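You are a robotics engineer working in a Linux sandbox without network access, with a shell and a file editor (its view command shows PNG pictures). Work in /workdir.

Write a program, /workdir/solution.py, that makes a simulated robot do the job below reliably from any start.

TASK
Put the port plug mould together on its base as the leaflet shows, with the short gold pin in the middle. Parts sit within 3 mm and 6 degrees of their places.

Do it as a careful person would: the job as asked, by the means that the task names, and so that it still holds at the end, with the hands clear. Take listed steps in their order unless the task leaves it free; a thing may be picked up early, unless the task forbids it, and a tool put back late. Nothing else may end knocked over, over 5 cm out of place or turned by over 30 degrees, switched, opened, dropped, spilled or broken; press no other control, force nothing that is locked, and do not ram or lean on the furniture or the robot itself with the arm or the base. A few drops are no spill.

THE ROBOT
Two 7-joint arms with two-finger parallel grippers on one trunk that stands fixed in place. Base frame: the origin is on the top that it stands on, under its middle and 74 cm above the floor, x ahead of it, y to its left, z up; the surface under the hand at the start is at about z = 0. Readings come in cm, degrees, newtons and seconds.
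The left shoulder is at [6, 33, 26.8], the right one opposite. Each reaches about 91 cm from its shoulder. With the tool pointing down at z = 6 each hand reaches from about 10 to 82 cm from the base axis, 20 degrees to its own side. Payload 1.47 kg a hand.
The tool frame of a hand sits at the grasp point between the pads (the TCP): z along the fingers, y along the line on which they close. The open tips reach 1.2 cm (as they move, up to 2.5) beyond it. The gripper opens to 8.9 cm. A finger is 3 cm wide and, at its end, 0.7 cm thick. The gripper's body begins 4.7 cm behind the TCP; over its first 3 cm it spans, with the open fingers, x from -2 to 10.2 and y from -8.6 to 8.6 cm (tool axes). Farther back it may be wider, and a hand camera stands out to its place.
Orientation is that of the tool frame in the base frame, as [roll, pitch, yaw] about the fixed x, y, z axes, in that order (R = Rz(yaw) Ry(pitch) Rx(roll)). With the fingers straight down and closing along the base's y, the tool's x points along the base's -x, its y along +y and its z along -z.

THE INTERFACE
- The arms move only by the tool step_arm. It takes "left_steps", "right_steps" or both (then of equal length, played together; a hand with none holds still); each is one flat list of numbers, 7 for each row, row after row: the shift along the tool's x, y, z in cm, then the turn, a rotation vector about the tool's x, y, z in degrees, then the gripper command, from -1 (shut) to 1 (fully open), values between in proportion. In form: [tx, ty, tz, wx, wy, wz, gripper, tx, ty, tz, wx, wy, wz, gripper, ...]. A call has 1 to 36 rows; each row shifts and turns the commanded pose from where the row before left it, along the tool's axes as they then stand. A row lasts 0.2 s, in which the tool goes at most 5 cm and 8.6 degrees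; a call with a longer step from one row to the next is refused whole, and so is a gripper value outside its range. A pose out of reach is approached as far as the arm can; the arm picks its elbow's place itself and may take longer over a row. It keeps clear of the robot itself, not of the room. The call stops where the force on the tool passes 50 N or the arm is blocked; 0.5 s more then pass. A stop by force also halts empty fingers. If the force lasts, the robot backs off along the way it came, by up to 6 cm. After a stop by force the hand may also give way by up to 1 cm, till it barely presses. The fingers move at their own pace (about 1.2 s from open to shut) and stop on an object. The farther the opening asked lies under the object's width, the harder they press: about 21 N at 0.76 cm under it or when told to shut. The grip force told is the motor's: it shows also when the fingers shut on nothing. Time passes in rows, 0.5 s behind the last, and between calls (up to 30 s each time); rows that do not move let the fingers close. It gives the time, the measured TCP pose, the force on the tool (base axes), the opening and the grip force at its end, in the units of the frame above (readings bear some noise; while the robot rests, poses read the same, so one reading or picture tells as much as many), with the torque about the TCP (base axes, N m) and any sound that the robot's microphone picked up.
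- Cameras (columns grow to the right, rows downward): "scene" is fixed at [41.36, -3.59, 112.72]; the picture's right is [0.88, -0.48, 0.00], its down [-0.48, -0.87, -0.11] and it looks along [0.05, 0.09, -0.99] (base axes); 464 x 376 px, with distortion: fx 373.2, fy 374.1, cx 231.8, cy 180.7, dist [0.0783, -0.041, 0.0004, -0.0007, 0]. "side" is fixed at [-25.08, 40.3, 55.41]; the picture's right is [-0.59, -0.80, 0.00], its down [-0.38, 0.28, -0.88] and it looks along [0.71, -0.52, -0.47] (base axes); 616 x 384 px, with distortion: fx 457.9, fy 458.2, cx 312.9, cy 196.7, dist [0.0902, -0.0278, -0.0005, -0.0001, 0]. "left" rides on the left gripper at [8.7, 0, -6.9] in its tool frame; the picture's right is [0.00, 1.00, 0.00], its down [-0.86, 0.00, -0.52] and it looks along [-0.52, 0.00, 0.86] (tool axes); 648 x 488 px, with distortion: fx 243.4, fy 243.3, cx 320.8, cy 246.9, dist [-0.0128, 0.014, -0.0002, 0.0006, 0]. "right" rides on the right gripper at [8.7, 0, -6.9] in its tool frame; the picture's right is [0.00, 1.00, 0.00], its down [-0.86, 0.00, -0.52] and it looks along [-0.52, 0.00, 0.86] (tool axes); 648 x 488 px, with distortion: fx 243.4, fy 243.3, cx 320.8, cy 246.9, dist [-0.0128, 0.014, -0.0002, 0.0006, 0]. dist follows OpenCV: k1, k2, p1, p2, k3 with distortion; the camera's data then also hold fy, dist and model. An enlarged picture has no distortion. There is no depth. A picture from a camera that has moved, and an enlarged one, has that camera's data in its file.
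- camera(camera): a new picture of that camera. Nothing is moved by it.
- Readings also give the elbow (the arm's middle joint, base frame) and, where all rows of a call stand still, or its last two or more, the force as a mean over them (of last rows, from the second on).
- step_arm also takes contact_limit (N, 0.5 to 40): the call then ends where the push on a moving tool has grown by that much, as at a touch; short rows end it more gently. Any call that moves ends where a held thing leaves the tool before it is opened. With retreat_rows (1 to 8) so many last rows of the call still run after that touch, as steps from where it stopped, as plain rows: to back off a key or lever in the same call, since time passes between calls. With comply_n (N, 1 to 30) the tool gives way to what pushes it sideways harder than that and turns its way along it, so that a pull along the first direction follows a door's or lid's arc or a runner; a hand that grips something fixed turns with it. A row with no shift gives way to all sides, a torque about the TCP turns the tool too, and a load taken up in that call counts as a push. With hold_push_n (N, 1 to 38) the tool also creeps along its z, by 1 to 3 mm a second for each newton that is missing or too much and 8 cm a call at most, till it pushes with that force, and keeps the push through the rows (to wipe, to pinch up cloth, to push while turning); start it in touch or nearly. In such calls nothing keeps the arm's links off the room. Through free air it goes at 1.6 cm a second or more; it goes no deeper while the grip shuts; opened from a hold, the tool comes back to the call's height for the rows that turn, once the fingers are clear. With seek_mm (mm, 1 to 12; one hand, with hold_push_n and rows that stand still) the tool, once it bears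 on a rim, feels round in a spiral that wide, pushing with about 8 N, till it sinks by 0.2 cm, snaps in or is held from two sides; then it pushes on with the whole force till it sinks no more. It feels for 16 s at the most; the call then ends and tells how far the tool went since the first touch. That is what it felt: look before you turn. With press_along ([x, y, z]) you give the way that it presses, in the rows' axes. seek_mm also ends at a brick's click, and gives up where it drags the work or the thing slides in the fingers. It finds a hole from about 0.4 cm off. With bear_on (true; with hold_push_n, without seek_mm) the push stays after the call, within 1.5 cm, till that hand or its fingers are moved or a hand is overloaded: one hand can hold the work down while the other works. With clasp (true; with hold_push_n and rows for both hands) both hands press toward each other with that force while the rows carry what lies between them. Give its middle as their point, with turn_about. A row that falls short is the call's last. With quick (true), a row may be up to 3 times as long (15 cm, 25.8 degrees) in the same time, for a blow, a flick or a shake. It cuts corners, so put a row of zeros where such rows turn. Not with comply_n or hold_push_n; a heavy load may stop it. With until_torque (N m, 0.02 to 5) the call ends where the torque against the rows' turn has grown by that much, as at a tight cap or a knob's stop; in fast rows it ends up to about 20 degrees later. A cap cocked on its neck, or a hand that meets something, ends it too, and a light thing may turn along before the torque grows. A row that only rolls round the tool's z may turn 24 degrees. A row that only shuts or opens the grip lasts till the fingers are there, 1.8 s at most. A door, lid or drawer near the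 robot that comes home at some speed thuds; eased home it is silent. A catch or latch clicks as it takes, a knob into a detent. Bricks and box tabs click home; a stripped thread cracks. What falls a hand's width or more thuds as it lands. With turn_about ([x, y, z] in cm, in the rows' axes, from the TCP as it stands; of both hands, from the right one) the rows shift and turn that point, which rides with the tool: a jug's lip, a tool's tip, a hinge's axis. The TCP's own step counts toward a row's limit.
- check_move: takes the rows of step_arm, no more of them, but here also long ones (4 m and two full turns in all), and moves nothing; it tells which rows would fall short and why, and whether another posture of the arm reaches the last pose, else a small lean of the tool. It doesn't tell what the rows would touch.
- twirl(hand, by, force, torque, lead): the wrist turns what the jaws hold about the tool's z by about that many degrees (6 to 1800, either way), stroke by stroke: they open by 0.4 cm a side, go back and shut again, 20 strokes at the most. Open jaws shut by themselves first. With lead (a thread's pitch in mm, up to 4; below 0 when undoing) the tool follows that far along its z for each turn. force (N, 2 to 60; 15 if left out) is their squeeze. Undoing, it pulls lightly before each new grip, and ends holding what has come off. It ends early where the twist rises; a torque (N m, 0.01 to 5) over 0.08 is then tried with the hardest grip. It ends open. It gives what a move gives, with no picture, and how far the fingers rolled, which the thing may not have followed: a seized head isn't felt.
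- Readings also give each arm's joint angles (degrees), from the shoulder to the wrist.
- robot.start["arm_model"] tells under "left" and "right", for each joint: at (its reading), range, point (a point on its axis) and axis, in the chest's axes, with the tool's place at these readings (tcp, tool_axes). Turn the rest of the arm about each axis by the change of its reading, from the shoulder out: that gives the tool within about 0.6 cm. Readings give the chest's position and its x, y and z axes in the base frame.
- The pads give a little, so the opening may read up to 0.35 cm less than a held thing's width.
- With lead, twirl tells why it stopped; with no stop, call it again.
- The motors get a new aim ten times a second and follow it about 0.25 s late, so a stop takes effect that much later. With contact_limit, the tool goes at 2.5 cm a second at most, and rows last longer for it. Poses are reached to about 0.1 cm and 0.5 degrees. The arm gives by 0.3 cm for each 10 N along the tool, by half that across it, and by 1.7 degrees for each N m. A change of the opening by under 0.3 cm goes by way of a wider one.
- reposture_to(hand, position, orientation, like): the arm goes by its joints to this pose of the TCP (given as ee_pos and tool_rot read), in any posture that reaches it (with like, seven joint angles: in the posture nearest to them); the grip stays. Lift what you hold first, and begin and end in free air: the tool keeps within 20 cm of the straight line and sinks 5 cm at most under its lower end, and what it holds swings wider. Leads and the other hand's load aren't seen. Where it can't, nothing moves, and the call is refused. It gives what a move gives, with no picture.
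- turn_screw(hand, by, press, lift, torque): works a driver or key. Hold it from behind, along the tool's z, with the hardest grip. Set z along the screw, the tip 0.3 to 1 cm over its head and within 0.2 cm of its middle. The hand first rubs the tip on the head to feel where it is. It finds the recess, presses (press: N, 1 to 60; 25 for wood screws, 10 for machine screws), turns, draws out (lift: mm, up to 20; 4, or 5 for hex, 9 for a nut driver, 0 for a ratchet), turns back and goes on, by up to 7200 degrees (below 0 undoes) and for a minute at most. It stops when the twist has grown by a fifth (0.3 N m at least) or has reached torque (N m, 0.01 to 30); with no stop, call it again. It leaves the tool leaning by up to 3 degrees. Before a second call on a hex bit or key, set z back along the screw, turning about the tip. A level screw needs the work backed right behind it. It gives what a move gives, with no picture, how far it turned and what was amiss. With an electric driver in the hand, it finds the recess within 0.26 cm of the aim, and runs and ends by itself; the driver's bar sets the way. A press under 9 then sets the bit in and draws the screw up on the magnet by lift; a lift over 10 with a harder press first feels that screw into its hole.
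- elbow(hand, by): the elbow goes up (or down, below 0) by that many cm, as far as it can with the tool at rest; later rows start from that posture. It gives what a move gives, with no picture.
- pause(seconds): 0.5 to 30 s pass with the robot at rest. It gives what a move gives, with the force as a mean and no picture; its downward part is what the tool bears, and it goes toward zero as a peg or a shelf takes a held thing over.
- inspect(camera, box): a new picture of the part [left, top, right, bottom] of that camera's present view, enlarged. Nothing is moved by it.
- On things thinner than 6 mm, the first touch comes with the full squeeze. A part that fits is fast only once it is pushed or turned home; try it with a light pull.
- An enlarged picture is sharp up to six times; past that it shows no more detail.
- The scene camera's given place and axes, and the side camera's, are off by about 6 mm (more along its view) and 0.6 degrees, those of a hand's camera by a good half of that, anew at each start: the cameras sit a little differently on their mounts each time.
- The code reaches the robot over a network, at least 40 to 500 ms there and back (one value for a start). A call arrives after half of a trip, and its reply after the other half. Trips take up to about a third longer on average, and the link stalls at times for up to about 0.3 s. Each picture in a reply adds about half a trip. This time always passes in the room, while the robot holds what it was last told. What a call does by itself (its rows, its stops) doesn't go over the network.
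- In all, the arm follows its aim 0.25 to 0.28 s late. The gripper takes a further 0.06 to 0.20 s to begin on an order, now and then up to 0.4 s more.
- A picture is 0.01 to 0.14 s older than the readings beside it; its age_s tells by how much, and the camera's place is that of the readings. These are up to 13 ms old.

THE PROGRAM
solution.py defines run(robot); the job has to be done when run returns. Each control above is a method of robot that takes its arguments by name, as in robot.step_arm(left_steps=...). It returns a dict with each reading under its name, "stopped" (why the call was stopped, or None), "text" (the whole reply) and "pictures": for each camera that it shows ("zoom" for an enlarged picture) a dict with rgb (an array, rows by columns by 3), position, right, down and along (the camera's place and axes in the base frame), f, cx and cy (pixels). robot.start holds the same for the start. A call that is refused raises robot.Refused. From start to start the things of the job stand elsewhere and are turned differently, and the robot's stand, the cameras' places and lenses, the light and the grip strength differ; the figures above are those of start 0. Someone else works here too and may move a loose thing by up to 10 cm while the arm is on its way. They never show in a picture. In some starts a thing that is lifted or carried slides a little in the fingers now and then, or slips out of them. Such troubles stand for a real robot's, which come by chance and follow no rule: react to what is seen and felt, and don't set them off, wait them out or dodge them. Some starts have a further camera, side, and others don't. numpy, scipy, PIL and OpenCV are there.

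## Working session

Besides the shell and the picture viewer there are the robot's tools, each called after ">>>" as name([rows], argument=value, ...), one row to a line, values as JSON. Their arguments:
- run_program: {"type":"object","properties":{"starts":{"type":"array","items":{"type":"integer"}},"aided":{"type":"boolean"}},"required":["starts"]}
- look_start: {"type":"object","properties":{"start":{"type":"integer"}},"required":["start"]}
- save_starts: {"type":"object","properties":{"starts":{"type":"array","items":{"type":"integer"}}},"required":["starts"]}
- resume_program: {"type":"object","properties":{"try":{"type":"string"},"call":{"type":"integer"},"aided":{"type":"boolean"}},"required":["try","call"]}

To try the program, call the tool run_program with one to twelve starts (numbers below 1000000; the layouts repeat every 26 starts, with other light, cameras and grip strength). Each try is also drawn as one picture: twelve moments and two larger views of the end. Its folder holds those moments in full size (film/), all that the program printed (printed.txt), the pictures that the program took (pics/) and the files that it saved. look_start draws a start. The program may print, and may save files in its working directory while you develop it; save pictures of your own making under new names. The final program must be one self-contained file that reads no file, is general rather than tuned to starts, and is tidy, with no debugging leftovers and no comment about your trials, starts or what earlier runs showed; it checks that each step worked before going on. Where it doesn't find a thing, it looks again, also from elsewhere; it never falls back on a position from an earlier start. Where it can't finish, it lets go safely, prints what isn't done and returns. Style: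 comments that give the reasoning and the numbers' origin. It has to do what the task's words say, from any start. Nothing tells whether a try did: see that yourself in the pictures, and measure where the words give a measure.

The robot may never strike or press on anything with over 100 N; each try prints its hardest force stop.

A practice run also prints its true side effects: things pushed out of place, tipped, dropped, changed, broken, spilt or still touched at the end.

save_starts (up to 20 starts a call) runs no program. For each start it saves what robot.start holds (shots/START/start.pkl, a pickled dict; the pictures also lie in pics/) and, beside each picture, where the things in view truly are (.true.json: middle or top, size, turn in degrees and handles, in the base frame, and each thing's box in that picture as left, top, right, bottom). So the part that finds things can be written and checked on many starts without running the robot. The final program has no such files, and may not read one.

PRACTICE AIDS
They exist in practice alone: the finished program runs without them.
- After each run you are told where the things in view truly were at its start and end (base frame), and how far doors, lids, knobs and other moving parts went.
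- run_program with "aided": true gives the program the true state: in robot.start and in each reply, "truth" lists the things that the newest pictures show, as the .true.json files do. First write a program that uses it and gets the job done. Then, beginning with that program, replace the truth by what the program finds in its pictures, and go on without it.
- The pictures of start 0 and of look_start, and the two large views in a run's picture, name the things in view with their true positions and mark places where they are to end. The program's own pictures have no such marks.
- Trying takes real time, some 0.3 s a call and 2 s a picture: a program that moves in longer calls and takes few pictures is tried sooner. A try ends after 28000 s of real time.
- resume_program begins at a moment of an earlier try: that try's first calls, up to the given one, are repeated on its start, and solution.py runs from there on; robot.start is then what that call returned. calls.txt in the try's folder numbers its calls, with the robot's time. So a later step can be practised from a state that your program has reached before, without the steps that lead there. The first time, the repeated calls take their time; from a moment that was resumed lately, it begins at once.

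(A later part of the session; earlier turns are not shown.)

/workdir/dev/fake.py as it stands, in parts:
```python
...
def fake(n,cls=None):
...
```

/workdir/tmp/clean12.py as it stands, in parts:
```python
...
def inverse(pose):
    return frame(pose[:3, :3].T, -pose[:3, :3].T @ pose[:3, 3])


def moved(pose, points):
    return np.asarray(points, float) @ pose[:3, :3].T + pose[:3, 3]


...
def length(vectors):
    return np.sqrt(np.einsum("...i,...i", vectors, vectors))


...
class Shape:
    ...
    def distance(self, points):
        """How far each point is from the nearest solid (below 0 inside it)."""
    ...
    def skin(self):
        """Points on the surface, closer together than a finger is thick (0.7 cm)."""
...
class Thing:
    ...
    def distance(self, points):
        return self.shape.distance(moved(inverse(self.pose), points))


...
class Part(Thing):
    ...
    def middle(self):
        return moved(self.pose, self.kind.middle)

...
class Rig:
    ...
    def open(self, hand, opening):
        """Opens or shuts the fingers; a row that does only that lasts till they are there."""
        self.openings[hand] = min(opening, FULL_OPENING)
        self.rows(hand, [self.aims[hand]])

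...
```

```bash
cd /workdir && cat src/40_plan.py
```

```text
# ---------------------------------------------------------------------------
# Planning: ways for one arm that keep clear of the room, the robot and the parts
# ---------------------------------------------------------------------------

DOWN = turn("y", 180)
CARRY_HEIGHT = 14.5     # loads and finger tips travel 3 cm over the pillars
TIP_CLEARANCE = 0.18    # between the finger tips and what a part rests on: the arm's error in height
FALL = 0.4              # how far over the table a squat part may be let go
BENT = 33               # degrees of the fourth joint; at 23 the arm is straight and can't be steered
DETOUR = 100            # the cost of a way round the mast, over which a part is carried high: more than all else
# Upper arm upright, hand high and turned a little inward: clear of the wall and of the other arm's work.
PARKED = np.array([15.0, 0, 0, 55, 0, 115, 0])
# Roughly how far each joint swings the hand, in cm for a degree; and how widely to try it for a way round.
JOINT_SWEEP = np.array([1.0, 1.0, 0.7, 0.8, 0.4, 0.4, 0.2])
JOINT_SPREAD = np.array([20, 20, 25, 25, 20, 20, 30])


class Space:
    """What one arm must keep clear of. Its gaps are what is left over the margins, in cm."""

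    def __init__(self, chain, table, room, other_arm, things, touches):
        self.chain, self.to_table = chain, inverse(table)
        self.room, self.other_arm, self.touches = room, other_arm, touches
        self.mould = Thing(Shape([(-10, 10, -5, 5, 0, 13)]), table)
        self.tall = [thing for thing in things if moved(thing.pose, thing.shape.corners())[:, 2].max() > 5]
        self.loose = np.vstack([moved(thing.pose, thing.shape.skin()) for thing in things])
        # The margins stand for what is not known of the places: of the mast, the leaflet and the other arm.
        balls = [np.insert(moved(thing.pose, thing.shape.skin()), 3, 0.5 if thing.shape is MAST else 1.2, axis=1)
                 for thing in room]
        balls += [MAST.balls + (0, 0, 0, 1.2), other_arm[0].shape.balls + (0, 0, 0, 3)]
        balls.append(np.insert(moved(other_arm[1].pose, other_arm[1].shape.corners()), 3, 5, axis=1))
        self.balls = np.vstack(balls)

    def _walls(self, points):
        local = moved(self.to_table, points)
        return np.minimum(TABLE_HIGH[1] - local[..., 1], local[..., 0] - TABLE_LOW[0])

    def arm_gaps(self, postures, hand):
        link, radii = self.chain.link_of, self.chain.radii
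        centres = self.chain.balls(postures)
        moving = centres[:, link >= 2]
        gaps = [self._walls(moving) - 1.5, moving[..., 2] - 6, self.mould.distance(moving) - 1.5]
        gaps += [thing.distance(moving) - 1.5 for thing in self.room + self.tall]
        gaps += [thing.distance(moving) - 3 for thing in self.other_arm]
        gaps = (np.min(gaps, 0) - radii[link >= 2]).min(1)
        # The wrist and the hand against the same arm's foot and shoulder.
        near, far = link <= 2, link >= 5
        apart = length(centres[:, near, None] - centres[:, None, far]) - radii[near, None] - radii[far]
        tools = self.chain.tools(postures)
        to_hand = hand.distance((centres[:, link <= 3] - tools[:, None, :3, 3]) @ tools[:, :3, :3]) - radii[link <= 3]
        return np.min([gaps, apart.min((1, 2)) - 1, to_hand.min(1) - 1.5], 0)

    def hand_gaps(self, tools, hand, margin):
        """The margin is the one to keep from the parts. Gaps over 2 cm all read 2."""
        corners = hand.corners()
        placed = corners @ tools[:, :3, :3].transpose(0, 2, 1) + tools[:, None, :3, 3]
        gaps = np.minimum(self._walls(placed).min(1) - 1.5, 2)
        # The tips may come close to the table, so it only counts once they would touch.
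        gaps[placed[..., 2].min(1) < 0.1] = -1
        # Within 0.6 cm and 12 degrees of a pose in which it has met something, the hand would do so again.
        for touch in self.touches:
            gaps[(length((tools - touch)[:, :3].transpose(0, 2, 1)) < (0.2, 0.2, 0.2, 0.6)).all(1)] = -1
        balls = np.vstack([self.balls, np.insert(self.loose, 3, margin, axis=1)])
        around, own = Shape([box_round(placed.reshape(-1, 3))]), Shape([box_round(corners)])
        balls = balls[around.distance(balls[:, :3]) < balls[:, 3] + 2]
        for i, tool in enumerate(tools):
            local = (balls[:, :3] - tool[:3, 3]) @ tool[:3, :3]
            close = own.distance(local) < balls[:, 3] + gaps[i]
            if close.any():
                gaps[i] = min(gaps[i], (hand.distance(local[close]) - balls[close, 3]).min())
        return gaps

    def allowed(self, postures):
        """Which postures are well away from those that the controller has turned down."""
        return (np.abs(postures[:, None] - self.chain.refused).max(2) > 6).all(1)

    def route(self, start, goal, hand, chance):
        """Postures to pass, with straight joint moves between them; None if there is no way."""
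        ends = np.array([start, goal])
        end_gaps = np.array([self.arm_gaps(ends, hand), self.hand_gaps(self.chain.tools(ends), hand, 2)])
        lowest = min(CARRY_HEIGHT - 1, self._lowest(ends, hand).min() - 0.5)

        def free(postures):
            # From an end that is inside a margin, the way must get out of it by 1 cm for each 15 degrees.
            away = np.abs(postures[:, None] - ends).max(2)
            arm_floor, hand_floor = np.minimum((end_gaps[:, None] - 0.2 + away / 15).min(2), 0)
            good = (self._lowest(postures, hand) > lowest) & (self.arm_gaps(postures, hand) > arm_floor)
            good &= self.allowed(postures) & (postures[:, 3] > BENT) | (away[:, 0] < 12)
            if good.any():
                good[good] = self.hand_gaps(self.chain.tools(postures[good]), hand, 2) > hand_floor[good]
            return good

        def advance(a, b):
            """How far a straight move from a gets toward b."""
            way = np.linspace(a, b, 3 + int(np.abs((b - a) * JOINT_SWEEP).sum() / 3))
            for at in range(1, len(way), 12):
                good = free(way[at:at + 12])
                if not good.all():
                    return way[max(at + good.argmin() - 2, 0)], False
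            return b, True

        def shortened(way):
            """The way without its start, and without every posture that it can do without."""
            kept, at = [], 0
            while at < len(way) - 1:
                at = next(i for i in range(len(way) - 1, at, -1) if i == at + 1 or advance(way[at], way[i])[1])
                kept.append(way[at])
            return kept

        # Mostly the straight way does, or one with the upper arm raised a little at its ends.
        for lift in np.outer((0, 5, 12, 22), (0, -1, 0, 0, 0, 0, 0)):
            way = [start, start + lift, goal + lift, goal]
            if all(advance(a, b)[1] for a, b in zip(way, way[1:])):
                return shortened(way)
        # Else a tree grows from each end, by turns toward a random posture and toward the other, till they meet.
        trees, low, high = ([[start]], [[goal]]), self.chain.range[:, 0] + 12, self.chain.range[:, 1] - 12
        mine = [start]
        for count in range(1500):
            other = min(trees[1 - count % 2], key=lambda way: length((way[-1] - mine[-1]) * JOINT_SWEEP))
            end, met = advance(other[-1], mine[-1])
            if met:
                return shortened(other + mine[::-1] if count % 2 else mine + other[::-1])
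            trees[1 - count % 2].append(other + [end])
            spread = chance.normal(size=7) * JOINT_SPREAD * chance.uniform(0.3, 1 + min(count / 100, 2))
            # An arm gets past the mast by standing up, so half of the random postures lie on the way to that.
            root = ends[1 - count % 2]
            toward = np.append(root[0], PARKED[1:]) if chance.random() < 0.5 else ends[count % 2]
            via = np.clip(root + chance.uniform(0, 1.2) * (toward - root) + spread, low, high)
            near = min(trees[1 - count % 2], key=lambda way: length((way[-1] - via) * JOINT_SWEEP))
            mine = near + [advance(near[-1], via)[0]]
            trees[1 - count % 2].append(mine)
        return None

    def _lowest(self, postures, hand):
        tools = self.chain.tools(postures)
        return (tools[:, 2, :3] @ hand.corners().T).min(1) + tools[:, 2, 3]

    def postures(self, tools, hand, now, chance=None):
        """Postures that reach the tool poses, as (cost, which pose, posture), the best first.

        They are plain elbow-up ones; with chance, any that random guesses lead to.
        """
        if not len(tools):
            return []
        if chance is None:
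            which = np.tile(np.arange(len(tools)), 7)
            guesses = self.chain.guesses(tools[which], np.repeat((0, 20, -20, 45, -45, 75, -75), len(tools)))
        else:
            which = np.arange(400) % len(tools)
            guesses = self.chain.guesses(tools[which], 0) + chance.normal(size=(400, 7)) * (35, 25, 50, 20, 80, 40, 60)
        found, good = self.chain.solve(tools[which], guesses, swivel=chance is not None)
        good &= self.allowed(found) & (found[:, 3] > BENT + 1) & (np.abs(found[:, ::2]).max(1) < 155)
        # At 0 of its sixth joint the wrist is straight and hard to steer, so that is for the last resort.
        good &= (np.abs(found[:, 5]) > 12) | (chance is not None)
        if not good.any():
            return []
        found, which = found[good], which[good]
        gaps = self.arm_gaps(found, hand)
        # It costs to have the arm twisted, stretched, folded or its wrist straight, to be near things, and to go far.
        costs = (np.abs(found[:, 2]) / 40 + np.abs(found[:, 4]) / 120 + np.maximum(np.abs(found[:, 6]) - 100, 0) / 25
                 + np.maximum(55 - found[:, 3], 0) / 10 + np.maximum(found[:, 3] - 150, 0) / 5
                 + np.maximum(20 - found[:, 5], 0) / 10
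                 + 3 * self.chain.overhead(found) + DETOUR * self.chain.behind_mast(found)
                 + np.maximum(3 - gaps, 0) + np.abs((found - now) * JOINT_SWEEP).sum(1) / 150)
        return [(costs[i], which[i], found[i]) for i in np.argsort(costs) if gaps[i] > 0]

    def follow(self, posture, tools, hand):
        """The posture after the tool has passed these poses, or None if the arm can't or would touch."""
        way = [posture]
        for tool in tools:
            found, good = self.chain.solve(tool[None], [way[-1]])
            if not good[0] or found[0, 3] < BENT:
                return None
            way.append(found[0])
        way = np.array(way)
        return way[-1] if self.arm_gaps(way, hand).min() > 0 and self.allowed(way).all() else None


class Hold:
    """A part's pose in the tool frame, and its width between the pads."""

    def __init__(self, kind, pose, width):
        self.kind, self.pose, self.width = kind, pose, width

    def tool(self, pose):
        """Where the tool is when the part is at that pose."""
        return pose @ inverse(self.pose)

    def laden(self, hand):
        """The hand's shape with a box round the part."""
        return Shape([*hand.boxes, box_round(moved(self.pose, self.kind.shape.corners()))])


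def pad_points(tool, width):
    """Points all over the face of a pad, halfway between the two."""
    return moved(tool, grid(spaced(-1.6, 1.6, 0.1), [0], finger_tips(width) - spaced(0, 4, 0.1)))


def standing_hold(kind, tilt, width, yaw):
    """A hold on a standing part, evenly about its middle. The hand leans by tilt, its camera upward."""
    tool = turn("z", yaw) @ DOWN @ turn("y", tilt)
    pad = pad_points(tool, width)
    # A leaning pad touches with a corner only, so it goes deeper where the part allows.
    deepest = max(kind.height - kind.bite - abs(tilt) / 45 * (kind is not INSERT), TIP_CLEARANCE)
    rise = deepest - pad[:, 2].min()
    touching = pad[pad[:, 2] + rise <= kind.height]
    return Hold(kind, inverse(shift(*-touching[:, :2].mean(0), rise) @ tool), width)


def corner_hold(kind, tilt):
    """A hold with the pads' upper corners, which keeps the hand farthest from what stands behind the part."""
    tool = DOWN @ turn("y", tilt)
    # The pads' ends cross the part's axis at this height, 0.6 cm or more from their corners.
    crossing = kind.height - kind.bite * math.cos(math.radians(tilt)) ** 2
    along = min(2.6, (crossing - TIP_CLEARANCE) / math.sin(math.radians(abs(tilt))))
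    point = moved(tool, (math.copysign(along - 1.6, tilt), 0, finger_tips(kind.width)))
    return Hold(kind, inverse(shift(*-point) @ shift(z=crossing) @ tool), kind.width)


def tip_hold(tilt, width, edge, roll=0):
    """No hold, but the finger tips set on a spot: that far apart, and bearing that far toward their lower corners."""
    tool = DOWN @ turn("y", tilt) @ turn("x", roll)
    point = moved(tool, (-edge * np.sign(tilt), 0, finger_tips(width)))
    return Hold(Kind("spot", Shape(rods=[(0, 0, 0.1, 0, 0)]), ()), inverse(shift(*-point) @ tool), width)


def presses(part):
    """Where on a part the finger tips may press to draw it along, and how; the surest first."""
    kind = part.kind
    if kind.radius > 2 * kind.height and abs(part.pose[2, 2]) > 0.9:
        # Tips 3.2 cm apart, which suits the ring too, keep a flat part from turning; the nearer its middle the better.
        corners = np.unique(kind.shape.corners()[:, :2], axis=0)
        end = max(corners[:, 0].max() - 2.5, 0)
        found = [((along, 0, 0), tip_hold(tilt, 3.2, 1.6))
                 for along in dict.fromkeys((0, end, -end)) for tilt in (0, 25, -25, 45, 60)]
        # At the very end of the arm's reach, they can just press on its nearest corner.
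        corners = corners * (1 - 0.5 / kind.radius) if kind.round else corners - 0.7 * np.sign(corners)
        found += [((*corner, 0), tip_hold(tilt, 0.6, 1.6)) for corner in corners for tilt in (52, 60)]
    elif kind.round and abs(part.pose[2, 2]) < 0.5:
        # Under tips that lean by more than twice the table's angle of friction, a round part would roll away.
        found = [((0, 0, along * kind.height), tip_hold(tilt, 0.1, 0.7, roll))
                 for along in (0, -0.2, 0.2) for tilt, roll in ((0, 0), (25, 0), (-25, 0), (0, 18), (0, -18))]
    else:
        return
    for offset, hold in found:
        plumb = moved(part.pose, kind.middle + offset) + grid([0], [0], spaced(0, 1.5, 0.03))
        yield plumb[np.argmax(part.distance(plumb) > 0)], hold


def holds(kind):
    """The ways to hold a standing part, in groups from the surest to the least sure."""
    # The spacer block is also narrow enough along the mould's long way.
    ways = [(kind.width, 0)] + [(2.6, 90), (2.6, 270)] * (kind is SPACER)
    groups = [[standing_hold(kind, tilt, *way) for tilt in tilts for way in ways]
              for tilts in ((0,), (15, -15), (30, -30), (45,), (60,))]
    return groups + [[corner_hold(kind, tilt) for tilt in (-22, -32, 37)]] * kind.round


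def profile(kind, axis):
    """A part as pads see it that close along one of its axes: points halfway between them, its width at each,
    and whether a pad can bear there. A round part offers only the line along its side, or the middle of its end.
    """
    rods, extent = kind.shape.rods, np.ptp(kind.shape.corners(), axis=0)
    if kind.round and axis == 1:
        points = grid(np.linspace(-1, 1, 11) * kind.radius, [0], spaced(0, extent[2], 0.05))
        radii = (rods[:, 2] * (rods[:, 3] <= points[:, 2:]) * (points[:, 2:] <= rods[:, 4])).max(1)
        return points, 2 * np.sqrt(np.maximum(radii ** 2 - points[:, 0] ** 2, 0)), points[:, 0] == 0
    half = np.where(np.arange(3) == axis, 0, 0.2 if kind.round else extent / 2)
    points = kind.middle + grid(*[spaced(-size, size, 0.2) for size in half])
    return points, np.full(len(points), kind.height if axis == 2 else extent[axis]), np.full(len(points), True)


def pinches(kind, start, end, across, tilt, step, lifts):
    """Holds in which a part can be taken from one rest and set down in another, each with its merit.

    The pads close along across, one of the part's axes, and the hand leans by tilt at the start. The holds are
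    step apart along the pads, whose tips stay higher by one of the lifts than the table would allow at the end.
    """
    points, widths, bearing = profile(kind, int(np.abs(across).argmax()))
    down = across * (across @ start[2, :3]) - start[2, :3]
    down /= length(down)
    tool = frame(np.column_stack([cross(across, down), across, down]), kind.middle) @ turn("y", tilt)
    if widths.max() > FULL_OPENING - 1 or lean_of(end @ tool) < 180 - 72:
        return
    x, _, z = moved(inverse(tool), points).T
    hand = gripper(widths.max() + 1).corners() - (0, 0, finger_tips(widths.max() + 1))
    for along, lift in itertools.product(spaced(-4.8, 4.8, step), lifts):
        # The tips go as deep as the table allows in both rests, while the part stays 1.5 cm from the palm.
        deep = min(z[np.abs(x - along) < 3].min(initial=9) + 5.5,
                   *[(moved(rest @ tool @ shift(along), hand)[:, 2].min() - TIP_CLEARANCE - rise) / -(rest @ tool)[2, 2]
                     for rest, rise in ((start, max(lift, 0)), (end, lift))])
        outside = np.max([np.abs(x - along) - 1.6, z - deep, deep - 4 - z], 0)
        # The pads meet the widest piece that they cover or nearly cover, and give by 1 mm each.
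        touching = bearing & (outside < 0) & (widths > widths[outside < 0.12].max(initial=0) - 0.2)
        if touching.sum() > 5 and outside[touching].min() < -0.15:
            span, width = math.hypot(np.ptp(x[touching]), np.ptp(z[touching])), widths[touching].max()
            # Held far from its middle, a heavy part would swing.
            swing = 0.02 * (1 + kind.radius) * math.hypot(x[touching].mean(), z[touching].mean())
            merit = min(span, 1.5) - abs(lift) / 2 - swing
            yield merit, Hold(kind, inverse(tool @ shift(along, 0, deep - finger_tips(width))), width)


def level_axes(kind, *rests):
    """The part's axes along which pads can close, and are about level, in all these rests."""
    return [sign * axis for axis in np.eye(3)[[1, 0, 2]] for sign in (1, -1)
            if max(abs(axis @ rest[2, :3]) for rest in rests) < 0.3 and not (kind.round and axis[0])]


@functools.cache
def turning_holds(kind, rest):
    """The rest that is a quarter turn nearer to standing, and the holds that lead there, the handiest first."""
    start = kind.rests[rest]
    # A squat part may be let go a little over the table, which lets the pads take more of it.
    lifts = (0, -FALL) if kind.round and kind.height < 3 else (0,)
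    # A plate that stands on end leaves room for the hand only if that leans well away from it.
    tilts = (45, -45, 50, -40) if kind.radius > 4 else (60, -30, 66, -36, 50, -22)
    for index, end in enumerate(kind.rests):
        found = [max(pinches(kind, start, end, across, tilt, 0.1, lifts), key=lambda pair: pair[0], default=None)
                 for tilt in tilts for across in level_axes(kind, start, end) if abs(start[2, :3] @ end[2, :3]) < 0.5]
        if any(found):
            return index, [pair[1] for pair in found if pair]
    return rest, []


@functools.cache
def rescue_holds(kind, rest):
    """Many holds for taking a part out of a tight place and setting it down as it is, the firmest first."""
    rest = kind.rests[rest]
    found = [(merit - abs(tilt) / 150, hold)
             for tilt in (0, 15, -15, 30, -30, 45, 58, 70) for across in level_axes(kind, rest)
             for merit, hold in pinches(kind, rest, rest, across, tilt, 0.6, (0, 0.3, 0.9))]
    return [hold for _, hold in sorted(found, key=lambda pair: -pair[0])]


class Visit:
    """A checked way for a hand to a part's pose: to the posture, straight to the knee, then down.

    high and knee are shifts from where the way ends; at the knee the finger tips are just over the part.
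    """

    def __init__(self, cost, hand, pose, hold, opening, posture, high, knee):
        self.cost, self.hand, self.pose, self.hold, self.opening = cost, hand, pose, hold, opening
        self.posture, self.high, self.knee = posture, high, knee


def best_visit(space, hand, now, poses, hold, margin=0.25, plays=(0.75, 0.45), chance=None, plumb=False):
    """The best of the part's poses at which this hand can take it up or set it down, or None.

    plays are the gaps to try between each open pad and the part.
    """
    best = None
    poses, tools = np.array(poses), np.array([hold.tool(pose) for pose in poses])
    within = length(tools[:, :3, 3] - WRIST * tools[:, :3, 2] - space.chain.shoulder) < WRIST_REACH
    if not within.any():
        return None
    poses, tools = poses[within], tools[within]
    shut = space.hand_gaps(tools, gripper(hold.width), margin)
    for play in plays:
        opening = min(hold.width + 2 * play, FULL_OPENING)
        shape = gripper(opening)
        gaps = np.minimum(shut, space.hand_gaps(tools, shape, margin))
        free = np.flatnonzero(gaps > 0)
        options = [(cost + 2 * max(1 - gaps[free[i]], 0) + 4 * (plays[0] - play), free[i], posture)
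                   for cost, i, posture in space.postures(tools[free], shape, now, chance)]
        ways = {}
        for cost, i, posture in sorted(options, key=lambda option: option[0])[:20]:
            if best and cost > best.cost:
                break
            # The hand's free ways are the same for all postures, so they are worked out only once.
            ways[i], free_ways = itertools.tee(ways.get(i) or free_ways_up(space, tools[i], hold, shape, margin, plumb))
            for knee, high in free_ways:
                top = space.follow(posture, [shift(*offset) @ tools[i] for offset in np.linspace(knee, high, 4)], shape)
                if top is not None:
                    best = Visit(cost, hand, poses[i], hold, opening, top, high, knee)
                    break
    return best


def free_ways_up(space, tool, hold, shape, margin, plumb):
    """Knees and ends of ways up to carrying height: plumb, or slanting toward the table's middle or the wrist."""
    pose = tool @ hold.pose
    heights = moved(pose, hold.kind.shape.corners())[:, 2]
    tips = moved(tool, gripper(hold.width).corners())[:, 2].min()
    # Pads that lean sideways must leave the part along their own faces.
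    up = (0, 0, 1) - tool[:3, 1] * tool[2, 1] * (abs(tool[2, 1]) > 0.12)
    low = up / up[2] * (heights.max() + 1 - tips)

    def gaps(shape, start, end):
        offsets = np.linspace(start, end, 2 + int(length(end - start) / 0.6))
        return space.hand_gaps(np.array([shift(*offset) @ tool for offset in offsets]), shape, margin)

    # The hand must not graze the part itself, as it could a tall one.
    own = moved(hold.pose, hold.kind.shape.skin()) - (spaced(0, 1, 0.25)[:, None, None] * low) @ tool[:3, :3]
    if hold.kind.size > 5 and lean_of(pose) > 45 and shape.distance(own).min() < 0.1:
        return
    inward, back = space.mould.pose[:2, 3] - tool[:2, 3], -tool[:2, 2]
    slants = [np.zeros(2)]
    if length(back) > 0.1 and not plumb:
        slants += [back * 0.6, back * 1.3]
    if length(inward) > 20 and not plumb:
        slants += [turn("z", aside)[:2, :2] @ inward / length(inward) * share
                   for aside, share in ((0, 0.3), (0, 0.8), (0, 1.6), (35, 1.2), (-35, 1.2))]
    # A knee that is 3 cm higher lets a slanting way pass over the rack or a spacer block.
    for knee in (low, low * (1 + 3 / low[2])):
        if gaps(shape, np.zeros(3), knee).min() <= 0:
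            return
        rise = max(CARRY_HEIGHT - min(tips, heights.min()), knee[2] + 2, 5)
        for slant in list(slants):
            high = np.append(knee[:2] + slant * (rise - knee[2]), rise)
            # Straight up, a part stays within its own outline. On a slant it doesn't, and the arm strays by 3 mm more.
            clear = gaps(hold.laden(shape), knee, high) if slant.any() else gaps(shape, knee, high)
            if (clear > np.minimum(0.15 * np.arange(len(clear)), 0.3) * slant.any()).all():
                slants = [other for other in slants if other is not slant]
                yield knee, high
        if not slants:
            return
```

```bash
cd /workdir && cat tmp/t72.py; cat tmp/t25.py; ls tmp/stuck; cat tmp/t75.py
```

```text
# made-up layouts and stands
src=open('/workdir/tmp/t25.py').read().split("if __name__")[0]; exec(src)
pool=pickle.load(open('/workdir/tmp/pool.pkl','rb'))
STANDS={'a':(49.5,.5,180),'b':(39.5,.5,180),'c':(-50.5,.5,0),'d':(-40.5,.5,0),'e':(34.7,-14.4,135),'f':(-34.9,-14.2,45),'g':(0,-30,90),'h':(29.5,.5,180),'i':(-30.5,.5,0),'j':(55,.5,180),'k':(35,-25,135),'l':(45,-10,160)}
def made(seed,stand):
    rng=np.random.default_rng(seed); s=fake(int(rng.integers(26))); T=s.base.pose=inverse(flat(*STANDS[stand]))
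    lp=T@pool['leaf'][rng.integers(26)]; s.room=[Thing(LEAFLET,lp@LEAFLET_STANCE),Thing(LEAFLET_FOOT,lp),Thing(MAST)]
    sh=np.array([c.shoulder[:2] for c in s.rig.chains.values()]); s.loose=[]
    for kind in [RACK]+[st.kind for st in STEPS if st.kind not in PINS]:
        for i in range(3000):
            x,y,a=pool[kind.name][rng.integers(len(pool[kind.name]))]; j=2.5+i/60
            p=Part(kind,T@flat(x+rng.normal()*j,y+rng.normal()*j,a+rng.normal()*(10 if kind is RACK else 25))); sk=moved(p.pose,p.shape.skin()); l=moved(inverse(T),p.middle)
            if abs(l[0])<47 and -29<l[1]<36 and min([q.distance(sk).min() for q in s.loose]+[9])>1.7 and s.base.distance(sk).min()>0.8 and min(t.distance(sk).min() for t in s.room[:2])>2.5 and s.room[2].distance(sk).min()>1.5 and length(sk[:,None,:2]-sh).min()>8.5 and length(sh-p.middle[:2]).min()<86.5 and p.middle[0]>-3: break
        else: raise SystemExit('no room')
        s.loose.append(p)
    rack=s.loose[0]; h=RACK_HOLES[:3] if rng.random()<.5 else RACK_HOLES[1:]
    for kind,(x,y) in zip((STEEL_PIN,GOLD_PIN,STEEL_PIN),h): s.loose.append(Part(kind,rack.pose@shift(x,y,RACK_FLOOR),RACK_FLOOR))
    return s
def stations(s):
    out=[]
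    def travel(hand,posture):
        other=HANDS[hand=='left']; put(s,other,PARKED)
        if s.space(hand).route(s.rig.posture(hand),posture,gripper(8.8),s.chance) is None: raise Setback('x')
        put(s,hand,posture)
    s.travel=travel
    for hand in HANDS:
        out.append(sum(s.aim_camera(hand,moved(s.table,(0,0,4)),d,[(h+c,t) for c in (0,-20,20)]) for h,t,d in ((-110, 0, 27), (-55, -25, 36), (0, 0, 25), (0, 20, 38), (55, -25, 26), (110, 0, 34))))
    for h in HANDS: put(s,h,PARKED)
    return out,[round(float(s.space(h).arm_gaps(PARKED[None],gripper(8.8))[0]),1) for h in HANDS]
KINDS={k.name:k for k in [RACK]+[st.kind for st in STEPS]}
def keep(s,a):
    if hasattr(s,'stuck'):
        loose,placed,p=s.stuck; f=lambda L:[(q.kind.name,q.pose,q.foot) for q in L]
        pickle.dump((f([p]+[q for q in loose if q is not p]),f(placed)),open(f'/workdir/tmp/stuck/{a}.pkl','wb'))
def stuck(a):
    s=made(int(a[1:]),a[0]); s.loose,s.placed=([Part(KINDS[k],T,f) for k,T,f in L] for L in pickle.load(open(f'/workdir/tmp/stuck/{a}.pkl','rb')))
    return s,s.loose[0]
if __name__=='__main__':
  for seed in eval(sys.argv[2]):
    stand=sys.argv[1][seed%len(sys.argv[1])]; t=time.time(); s=made(seed,stand); print(seed,stand,play(s),round(time.time()-t),flush=True); keep(s,stand+str(seed))
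exec(open('/workdir/dev/fake.py').read())
def log(*a): pass
def play(s,steps=STEPS):
    txt=''
    for step in steps:
        if not [p for p in s.loose if p.kind is step.kind]: txt+=f' [no {step.kind.name}]'
        else:
          for k in range(16):
            t1=time.time()
            was=list(s.loose)
            try: m=s.choose(step)
            except Setback: part=[p for p in was if p not in s.loose][0]; s.__dict__.setdefault('stuck',(list(was),list(s.placed),part)); txt+=f' <{step.kind.name}({part.pose[0,3]:.0f},{part.pose[1,3]:.0f},{wrapped(yaw_of(part.pose),180):.0f}) NONE>'; break
            part,up=m.part,m.up; h=up.hand; what='drag' if m.way is not None else 'put' if m.down else 'seat'
            if what!='seat' or tilt_of(up)>15 or up.cost>50 or part.pose[0,3]<3: txt+=f' <{what} {part.kind.name}({part.pose[0,3]:.0f},{part.pose[1,3]:.0f}) {h[0]} t{tilt_of(up)} c{up.cost:.0f} {up.posture.round().astype(int).tolist()} {time.time()-t1:.0f}s>'
            if s.hand and h!=s.hand:
                if s.space(s.hand).route(s.rig.posture(s.hand),PARKED,gripper(8.8),s.chance) is None: txt+=' NOPARK'
                put(s,s.hand,PARKED)
            s.hand=h; t1=time.time()
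            r1=s.space(h).route(s.rig.posture(h),up.posture,gripper(up.opening),s.chance); r2=[]
            if r1 is None: s.rig.chains[h].refuse(up.posture); txt+=f' NOIN{up.posture.round().astype(int).tolist()}'; continue
            put(s,h,up.posture)
            if what=='drag': part.pose=shift(*m.way)@part.pose
            else:
                s.forget(part); down=m.down or s.seat_visit(h,step,up.hold)
                r2=s.space(h).route(up.posture,down.posture,up.hold.laden(gripper(up.hold.width)),s.chance); put(s,h,down.posture)
                if m.down: s.loose.append(Part(part.kind,down.pose))
            if r1 is None or r2 is None: txt+=f' NOROUTE {step.kind.name} {r1 is None} {r2 is None}'
            elif len(r1)+len(r2)>5 or time.time()-t1>3: txt+=f' route {step.kind.name} {len(r1)} {len(r2)} {time.time()-t1:.0f}s'
            if what=='seat': break
        s.placed.append(Part(step.kind,s.table@shift(step.x,0,step.foot),step.foot))
    return txt
if __name__=='__main__':
  for n in map(int,sys.argv[1:]):
    t=time.time(); print(n,play(fake(n)),round(time.time()-t),flush=True)
a20.pkl
a233.pkl
a24.pkl
c205.pkl
c214.pkl
c218.pkl
c34.pkl
j116.pkl
exec(open('/workdir/tmp/t72.py').read().split("if __name__=='__main__':\n  for seed")[0])
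def plan_view(s,p):
    im=np.full((400,560,3),255,np.uint8); T=inverse(s.table); px=lambda P:np.rint(np.column_stack([280+P[:,0]*4.4,220-P[:,1]*4.4])).astype(np.int32)
    for t in s.room+s.things():
        P=moved(T@t.pose,t.shape.corners()); cv2.fillConvexPoly(im,cv2.convexHull(px(P)),(255,0,0) if t is p else (150,150,150) if t in s.room else (0,0,255))
    for c in s.rig.chains.values(): cv2.circle(im,px(moved(T,c.shoulder[None]))[0].tolist(),28,(0,150,0),-1)
    cv2.line(im,(0,4),(560,4),(0,0,0),2); return im
if __name__=='__main__':
  ims=[]
  for a in sys.argv[1:]:
    s,p=stuck(a); sk=moved(p.pose,p.shape.skin()); im=plan_view(s,p); cv2.putText(im,a+' '+p.kind.name,(5,390),0,0.7,(0,0,0),2); ims.append(im)
    print(a,p.kind.name,moved(inverse(s.table),p.middle).round(1),'far',[float(length(c.shoulder[:2]-p.middle[:2]).round(1)) for h,c in s.rig.chains.items()],'room',[float(round(t.distance(sk).min(),1)) for t in s.room],sorted((float(round(t.distance(sk).min(),1)),t.kind.name) for t in s.things(p))[:2])
  sheet(ims,3,scale=0.8)
```

```bash
cd /workdir && export OMP_NUM_THREADS=1 && timeout 300 python3 tmp/t75.py a233 j116 c205 c34 c218 c214 a20 a24 && cat > tmp/t83.py <<'EOF'
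exec(open('/workdir/tmp/t72.py').read().split("if __name__=='__main__':\n  for seed")[0])
rows=[]
for n in range(26):
    s=fake(n)
    for p in s.loose:
        sk=moved(p.pose,p.shape.skin())
        rows.append((p.kind.name,n,min(length(c.shoulder[:2]-p.middle[:2]) for c in s.rig.chains.values()),min(t.distance(sk).min() for t in s.room[:2]),*moved(inverse(s.table),p.middle)[:2]))
for k in sorted({r[0] for r in rows}):
    R=np.array([r[2:] for r in rows if r[0]==k])
    print(f'{k:16s} reach',np.sort(R[:,0])[[0,1,2,-3,-2,-1]].round(0),'leaf gap',np.sort(R[:,1])[:4].round(1),'x',R[:,2].min().round(),R[:,2].max().round(),'y',R[:,3].min().round(),np.sort(R[:,3])[-4:].round())
EOF
python3 tmp/t83.py
```

```text
a233 core plate [-32.5  25.5   0.9] far [95.6, 76.4] room [5.7, 5.4, 74.3] [(6.5, 'cover plate'), (21.3, 'cavity plate')]
j116 retainer plate [-35.3  19.6   0.5] far [99.1, 85.4] room [8.7, 8.7, 81.8] [(7.6, 'cover plate'), (22.3, 'cavity plate')]
c205 gold pin [37.1  6.6  5.4] far [85.9, 90.4] room [26.4, 26.4, 79.8] [(-1.4, 'pin rack'), (3.1, 'ejector pin')]
c34 spacer block [22.1 30.7  2.3] far [66.6, 91.8] room [4.5, 2.5, 68.0] [(1.8, 'locating ring'), (12.3, 'pin rack')]
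c218 spacer block [35.7 25.1  2.3] far [80.7, 98.8] room [5.8, 5.8, 79.7] [(11.8, 'pin rack'), (29.1, 'sprue bush')]
c214 spacer block [36.  -1.   2.3] far [87.6, 86.5] room [26.2, 26.2, 77.9] [(7.3, 'pin rack'), (16.0, 'sprue bush')]
a20 sprue bush [34.3 27.9  2.3] far [61.1, 10.7] room [7.0, 6.1, 25.1] [(17.4, 'locating ring'), (23.5, 'pin rack')]
a24 sprue bush [32.1 29.2  2.3] far [62.7, 12.1] room [4.9, 4.6, 27.0] [(12.8, 'pin rack'), (31.8, 'base')]
cavity plate     reach [17. 20. 24. 71. 72. 86.] leaf gap [ 3.  18.2 24.7 28.1] x -40.0 -0.0 y -25.0 [-8. -5.  0. 13.]
core insert      reach [19. 20. 21. 69. 70. 74.] leaf gap [4.  4.2 4.5 5. ] x -17.0 40.0 y -24.0 [18. 19. 20. 21.]
core plate       reach [21. 25. 29. 67. 74. 77.] leaf gap [3.4 3.5 3.6 4.2] x -33.0 5.0 y 1.0 [17. 18. 19. 25.]
cover plate      reach [25. 28. 32. 73. 73. 83.] leaf gap [ 4.3  6.  13.5 13.9] x -34.0 7.0 y -27.0 [ 6.  7. 13. 16.]
ejector pin      reach [22. 23. 23. 69. 71. 76.] leaf gap [5.5 6.2 6.6 6.7] x 9.0 32.0 y -3.0 [16. 16. 16. 18.]
ejector plate    reach [13. 18. 20. 82. 83. 85.] leaf gap [ 6.8 11.9 13.3 15.5] x -43.0 -12.0 y -24.0 [14. 18. 22. 23.]
gold pin         reach [24. 25. 26. 66. 67. 71.] leaf gap [6.4 6.5 7.2 8. ] x 13.0 28.0 y -1.0 [15. 15. 15. 15.]
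locating ring    reach [12. 16. 20. 81. 82. 84.] leaf gap [5.4 5.9 8.  8. ] x -1.0 45.0 y -25.0 [16. 21. 24. 27.]
pin rack         reach [23. 23. 24. 67. 69. 74.] leaf gap [3.4 4.  4.  5. ] x 15.0 30.0 y 0.0 [14. 15. 15. 16.]
retainer plate   reach [15. 20. 20. 86. 86. 86.] leaf gap [5.  6.  6.5 6.6] x -46.0 -14.0 y -23.0 [18. 18. 20. 21.]
spacer block     reach [11. 13. 14. 72. 74. 78.] leaf gap [3.4 4.  4.1 4.4] x -11.0 46.0 y -28.0 [26. 27. 28. 29.]
spring           reach [13. 13. 14. 81. 84. 85.] leaf gap [2.5 6.6 8.6 9.9] x -4.0 45.0 y -27.0 [17. 18. 18. 35.]
sprue bush       reach [11. 14. 17. 60. 64. 72.] leaf gap [5.9 7.3 7.7 7.8] x -1.0 41.0 y -19.0 [19. 19. 20. 26.]
```

View /workdir/tmp/a.png

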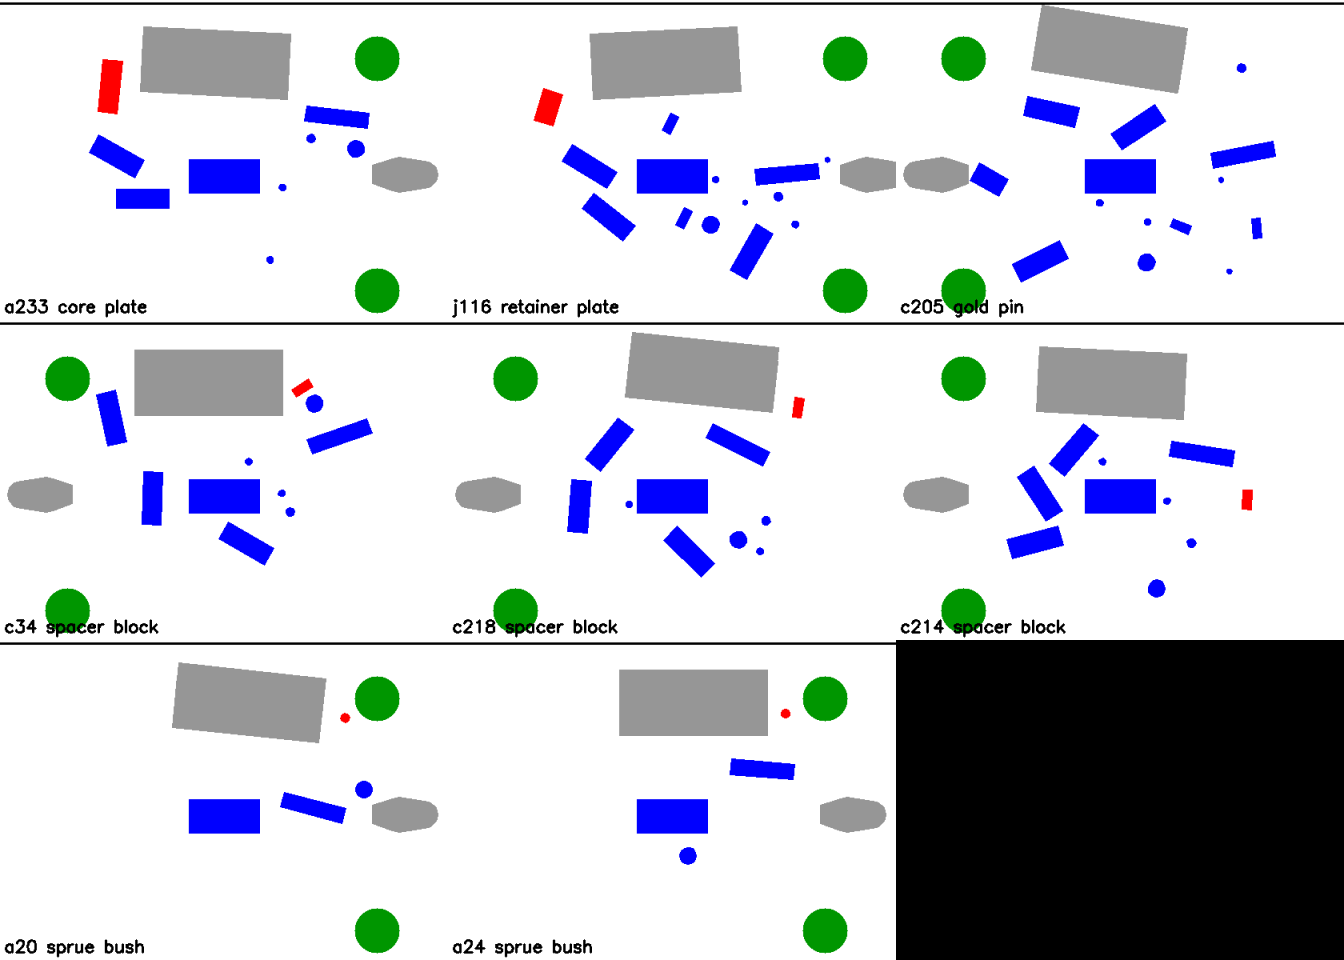

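```bash
cd /workdir && grep -n "SPACER" src/20_parts.py; sed -n '/^class Kind/,/^class Step/p' src/20_parts.py | head -130; cat dev/ed.py; cat dev/fake.py | head -50; cat dev/build.py; ls dev
```

```text
161:SPACER = plate("spacer block", (2.6, 5.6, 4.6), METAL, 1.4, [([(0, -1.7), (0, 1.7)], 0.57)])
198:    Step(SPACER, -6.2, 1.6, PILLAR_TOP), Step(SPACER, 6.2, 1.6, PILLAR_TOP),
class Kind:
    """What a part looks like, and how it is held: across its y, by its top.

    falls are the turns (axis, degrees) after which it may come to rest; a part that flips is the same either way up.
    """

    def __init__(self, name, shape, colours, width=0.0, bite=0.0, falls=(), flips=False):
        self.name, self.shape, self.colours = name, shape, colours
        self.flips = flips
        self.width = width    # between the pads
        self.bite = bite      # how far the finger tips reach down its sides
        corners = shape.corners()
        self.height = max([corners[:, 2].max()] + [z + wire for _, z, wire in shape.hoops])
        self.radius = length(corners[:, :2]).max()
        self.middle = np.array([0, 0, self.height / 2])
        self.size = length(corners - self.middle).max()
        self.round = not len(shape.boxes)
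        self.rests = [np.eye(4)]
        for axis, degrees in falls:
            # A part with a head lies aslant, with its middle as low as can be.
            slants = range(-15, 16) if self.round else [0]
            tipped = [turn(axis, degrees + slant) @ shift(*-self.middle) for slant in slants]
            rise, rest = min(((-moved(pose, corners)[:, 2].min(), pose) for pose in tipped), key=lambda pair: pair[0])
            self.rests.append(shift(z=rise) @ rest)
        # The turns that leave it as it was.
        self.twins = np.array([shift(*self.middle) @ turn("x", flip) @ turn("z", spin) @ shift(*-self.middle)
                               for flip in (0, 180)[:1 + flips] for spin in range(0, 360, 15 if self.round else 180)])

    def squared(self, pose):
        """The twin of a pose that is nearest to one of the rests."""
        if self.round:
            pose = pose @ turn("z", math.degrees(math.atan2(-pose[2, 1], -pose[2, 0])))
        return min(pose @ self.twins, key=lambda twin: round(Part(self, twin).slant))


class Part(Thing):
    """One part of a kind, where it is thought to be."""

    def __init__(self, kind, pose, foot=0.0):
        super().__init__(kind.shape, pose)
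        self.kind = kind
        self.foot = foot    # the height over the table of its lowest point

    @property
    def middle(self):
        return moved(self.pose, self.kind.middle)

    @property
    def rest(self):
        """Which of its kind's rests it is nearest to; 0 is standing."""
        return int(np.argmax([rest[2, :3] @ self.pose[2, :3] for rest in self.kind.rests]))

    @property
    def slant(self):
        """By how many degrees it leans from that rest."""
        return lean_of(self.pose @ inverse(self.kind.rests[self.rest]))

    @property
    def astray(self):
        """Whether it leans on something, or rests on something other than the table or the rack's floor."""
        return self.slant > 4 or self.foot not in (0, RACK_FLOOR)

    @property
    def fallen(self):
        return bool(self.rest) or self.astray

    def heights(self):
        return moved(self.pose, self.shape.corners())[:, 2]

    def resting(self):
        """Its pose, brought to the height at which it ought to rest."""
        return shift(z=self.foot - self.heights().min()) @ self.pose

    def twins(self):
        """The resting poses that are all one for this part, and in the same rest."""
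        poses = self.resting() @ self.kind.twins
        likeness = poses[:, 2, :3] @ self.kind.rests[self.rest][2, :3]
        return poses[likeness > likeness.max() - 0.02]


def holes(places, radius, z):
    return [(x, y, radius, z) for x, y in places]


def plate(name, size, colours, bite, bores, below=None):
    """The bores show on its top, and also underneath unless others are given for that side."""
    x, y, z = size
    rims = [rim for side, height in ((bores, z), (below or bores, 0))
            for places, radius in side for rim in holes(places, radius, height)]
    shape = Shape([(-x / 2, x / 2, -y / 2, y / 2, 0, z)], rims=rims)
    falls = [("y", 90), ("x", 90)] + [("y", 180)] * bool(below)
    return Kind(name, shape, colours, y, bite, falls, flips=not below)


def pin(name, height, colours):
    shape = Shape(rods=[(0, 0, 0.7, 0, 0.4), (0, 0, 0.4, 0.4, height - 0.3), (0, 0, 0.26, height - 0.3, height)],
                  rims=[(0, 0, 0.7, 0), (0, 0, 0.7, 0.4), (0, 0, 0.27, height)])
    return Kind(name, shape, colours, 0.8, 1.9, [("y", 90)])


# The base's edges are bevelled, so its outline shows a little lower than its top.
BASE = Kind("base", Shape(
    [(-9.94, 9.94, -4.7, 4.7, 0, 1.44)],
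    rods=[(x, y, 0.49, BASE_TOP, 10.5) for x, y in PILLARS] + [(x, y, 0.39, BASE_TOP, 5.4) for x, y in GUIDES]
    + [(x, y, 0.29, PILLAR_TOP - 0.3, PILLAR_TOP) for x, y in PILLARS],
    rims=holes(PILLARS, 0.295, PILLAR_TOP) + holes(GUIDES, 0.23, 5.88)), METAL)
RACK_HOLES = [(x, 0) for x in (-6.75, -2.25, 2.25, 6.75)]
RACK_FLOOR = 2.6
RACK = plate("pin rack", (18.05, 4.44, 4.0), ("white", "grey"), 0, [(RACK_HOLES, 0.75)])
# The leaflet is an A3 board that leans back over its flat foot; its origin is on its front edge.
LEAFLET = Shape([(-21, 21, 0, 30.2, -0.1, 0)])
LEAFLET_STANCE = shift(z=0.25) @ turn("x", 90 - 28.8)
LEAFLET_FOOT = Shape([(-21, 21, 0, 18.5, 0, 0.25)])
# The base is screwed to the table. In its frame, with y toward the leaflet, the top runs between
# these corners; the wall rises behind the high y, and a partition beyond the low x.
TABLE_LOW, TABLE_HIGH = np.array([-61.5, -39.4]), np.array([61.5, 49.2])
# All that is beyond the top's edges or within 1 cm of them.
BEYOND = Shape([(-500, TABLE_LOW[0] + 1, -500, 500, -1, 0), (TABLE_HIGH[0] - 1, 500, -500, 500, -1, 0),
                (-500, 500, -500, TABLE_LOW[1] + 1, -1, 0), (-500, 500, TABLE_HIGH[1] - 1, 500, -1, 0)])

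EJECTOR = plate("ejector plate", (9.4, 5.6, 1.2), ("dark", "grey"), 1.0,
                [(GUIDES, 0.45), (CAVITIES + MIDDLE, 0.75)], [(GUIDES, 0.45)])
GOLD_PIN = pin("gold pin", 5.6, ("yellow", "copper"))
STEEL_PIN = pin("ejector pin", 6.8, METAL)
RETAINER = plate("retainer plate", (9.4, 5.6, 1.0), ("blue",), 0.82, [(GUIDES + CAVITIES + MIDDLE, 0.445)])
SPRING = Kind("spring", Shape(rods=[(0, 0, 0.755, 0, 2.02)], rims=[(0, 0, 0.8, 0.16)], hoops=[(0.655, 2.1, 0.115)]),
              ("yellow",), 1.54, 1.35, [("y", 90)], flips=True)
SPACER = plate("spacer block", (2.6, 5.6, 4.6), METAL, 1.4, [([(0, -1.7), (0, 1.7)], 0.57)])
CORE = plate("core plate", (15, 5.6, 1.8), ("white", "grey"), 1.5,
             [(PILLARS, 0.55), (MIDDLE, 0.44), (CAVITIES, 1.03)], [(PILLARS, 0.55), (MIDDLE + CAVITIES, 0.47)])
def sub(p,*pairs):
    p='/workdir/'+p; s=open(p).read()
    for a,b in pairs:
        assert a in s,(p,a)
        s=s.replace(a,b)
    open(p,'w').write(s)
def between(p,a,b,new):
    p='/workdir/'+p; s=open(p).read(); i=s.index(a); j=s.index(b,i) if b else len(s)
    open(p,'w').write(s[:i]+new+s[j:])
exec(open('/workdir/dev/lib.py').read())
B=pickle.load(open('/workdir/tmp/bases.pkl','rb')); Lf=pickle.load(open('/workdir/tmp/leaf.pkl','rb'))
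class FakeRobot:
    def __init__(s,n): s.start=pickle.load(open(f'/workdir/shots/{n}/start.pkl','rb'))
def fake(n,cls=None):
    s=(cls or Planner)(FakeRobot(n))
    s.base.pose=B[n] if (inverse(B[n])@Lf[n])[1,3]>0 else B[n]@turn('z',180)
    lp=flat(*Lf[n][:2,3],yaw_of(Lf[n])); s.room=[Thing(LEAFLET,lp@LEAFLET_STANCE),Thing(LEAFLET_FOOT,lp),Thing(MAST)]
    s.loose=true_parts(truth(n)); pins=[p for p in s.loose if p.kind in PINS]; P=np.array([p.pose[:2,3] for p in pins])
    for p in pins: p.foot=2.6
    g=[p for p in pins if p.kind is GOLD_PIN][0]; o=[p for p in pins if p is not g]
    d=o[0].pose[:2,3]-g.pose[:2,3]; d/=length(d); V=s.rig.first.values()
    cands=[Part(RACK,flat(*(P.mean(0)+k*d),math.degrees(math.atan2(d[1],d[0])))) for k in (-2.25,-.75,.75,2.25)]
    cands=[c for c in cands if all(min(length(moved(c.pose,(x,0,0))[:2]-p) for x,_ in RACK_HOLES)<0.5 for p in P)]
    rack=max(cands,key=lambda c:sum(np.nansum(v.coloured(moved(c.pose,grid([-8,-7,7,8],[-1.5,1.5],[4])),('white','grey'))-.5) for v in V))
    s.loose.append(rack)
    for h in HANDS: put(s,h,PARKED)
    s.hand='left'
    return s
def put(s,h,q):
    T=s.rig.chains[h].tools(q[None])[0]; s.rig.now=dict(s.rig.now); s.rig.now[h+'_joint angles']=q; s.rig.now[h+'_ee_pos']=T[:3,3]; s.rig.now[h+'_tool_rot']=Rotation.from_matrix(T[:3,:3]).as_euler('xyz',degrees=True)
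def tilt_of(v): return round(180-lean_of(v.hold.tool(v.pose)))
import glob,sys
src=''.join(open(f).read() for f in sorted(glob.glob('/workdir/src/[0-9]*.py')))
if 'debug' in sys.argv:
    exec(open('/workdir/dev/anchors.py').read())
    lines=src.split('\n')
    for a,l in ANCHORS:
        at=[i for i,x in enumerate(lines) if x.strip()==a]
        if len(at)!=1: print('ANCHOR',len(at),a)
        for i in at[::-1]: lines.insert(i+1,l)
    src='\n'.join(lines)
for t in sys.argv[1:]: src+='\n\n'+open(f'/workdir/dev/{t}.py').read()
compile(src,'s','exec'); open('/workdir/solution.py','w').write(src); print(len(src.splitlines()),'lines')
anchors.py
build.py
debug.py
ed.py
exp1.py
exp10.py
exp2.py
exp3.py
exp4.py
exp5.py
exp6.py
exp7.py
exp8.py
exp9.py
fake.py
fit0.py
kin0.py
lib.py
meas.py
mini.py
```

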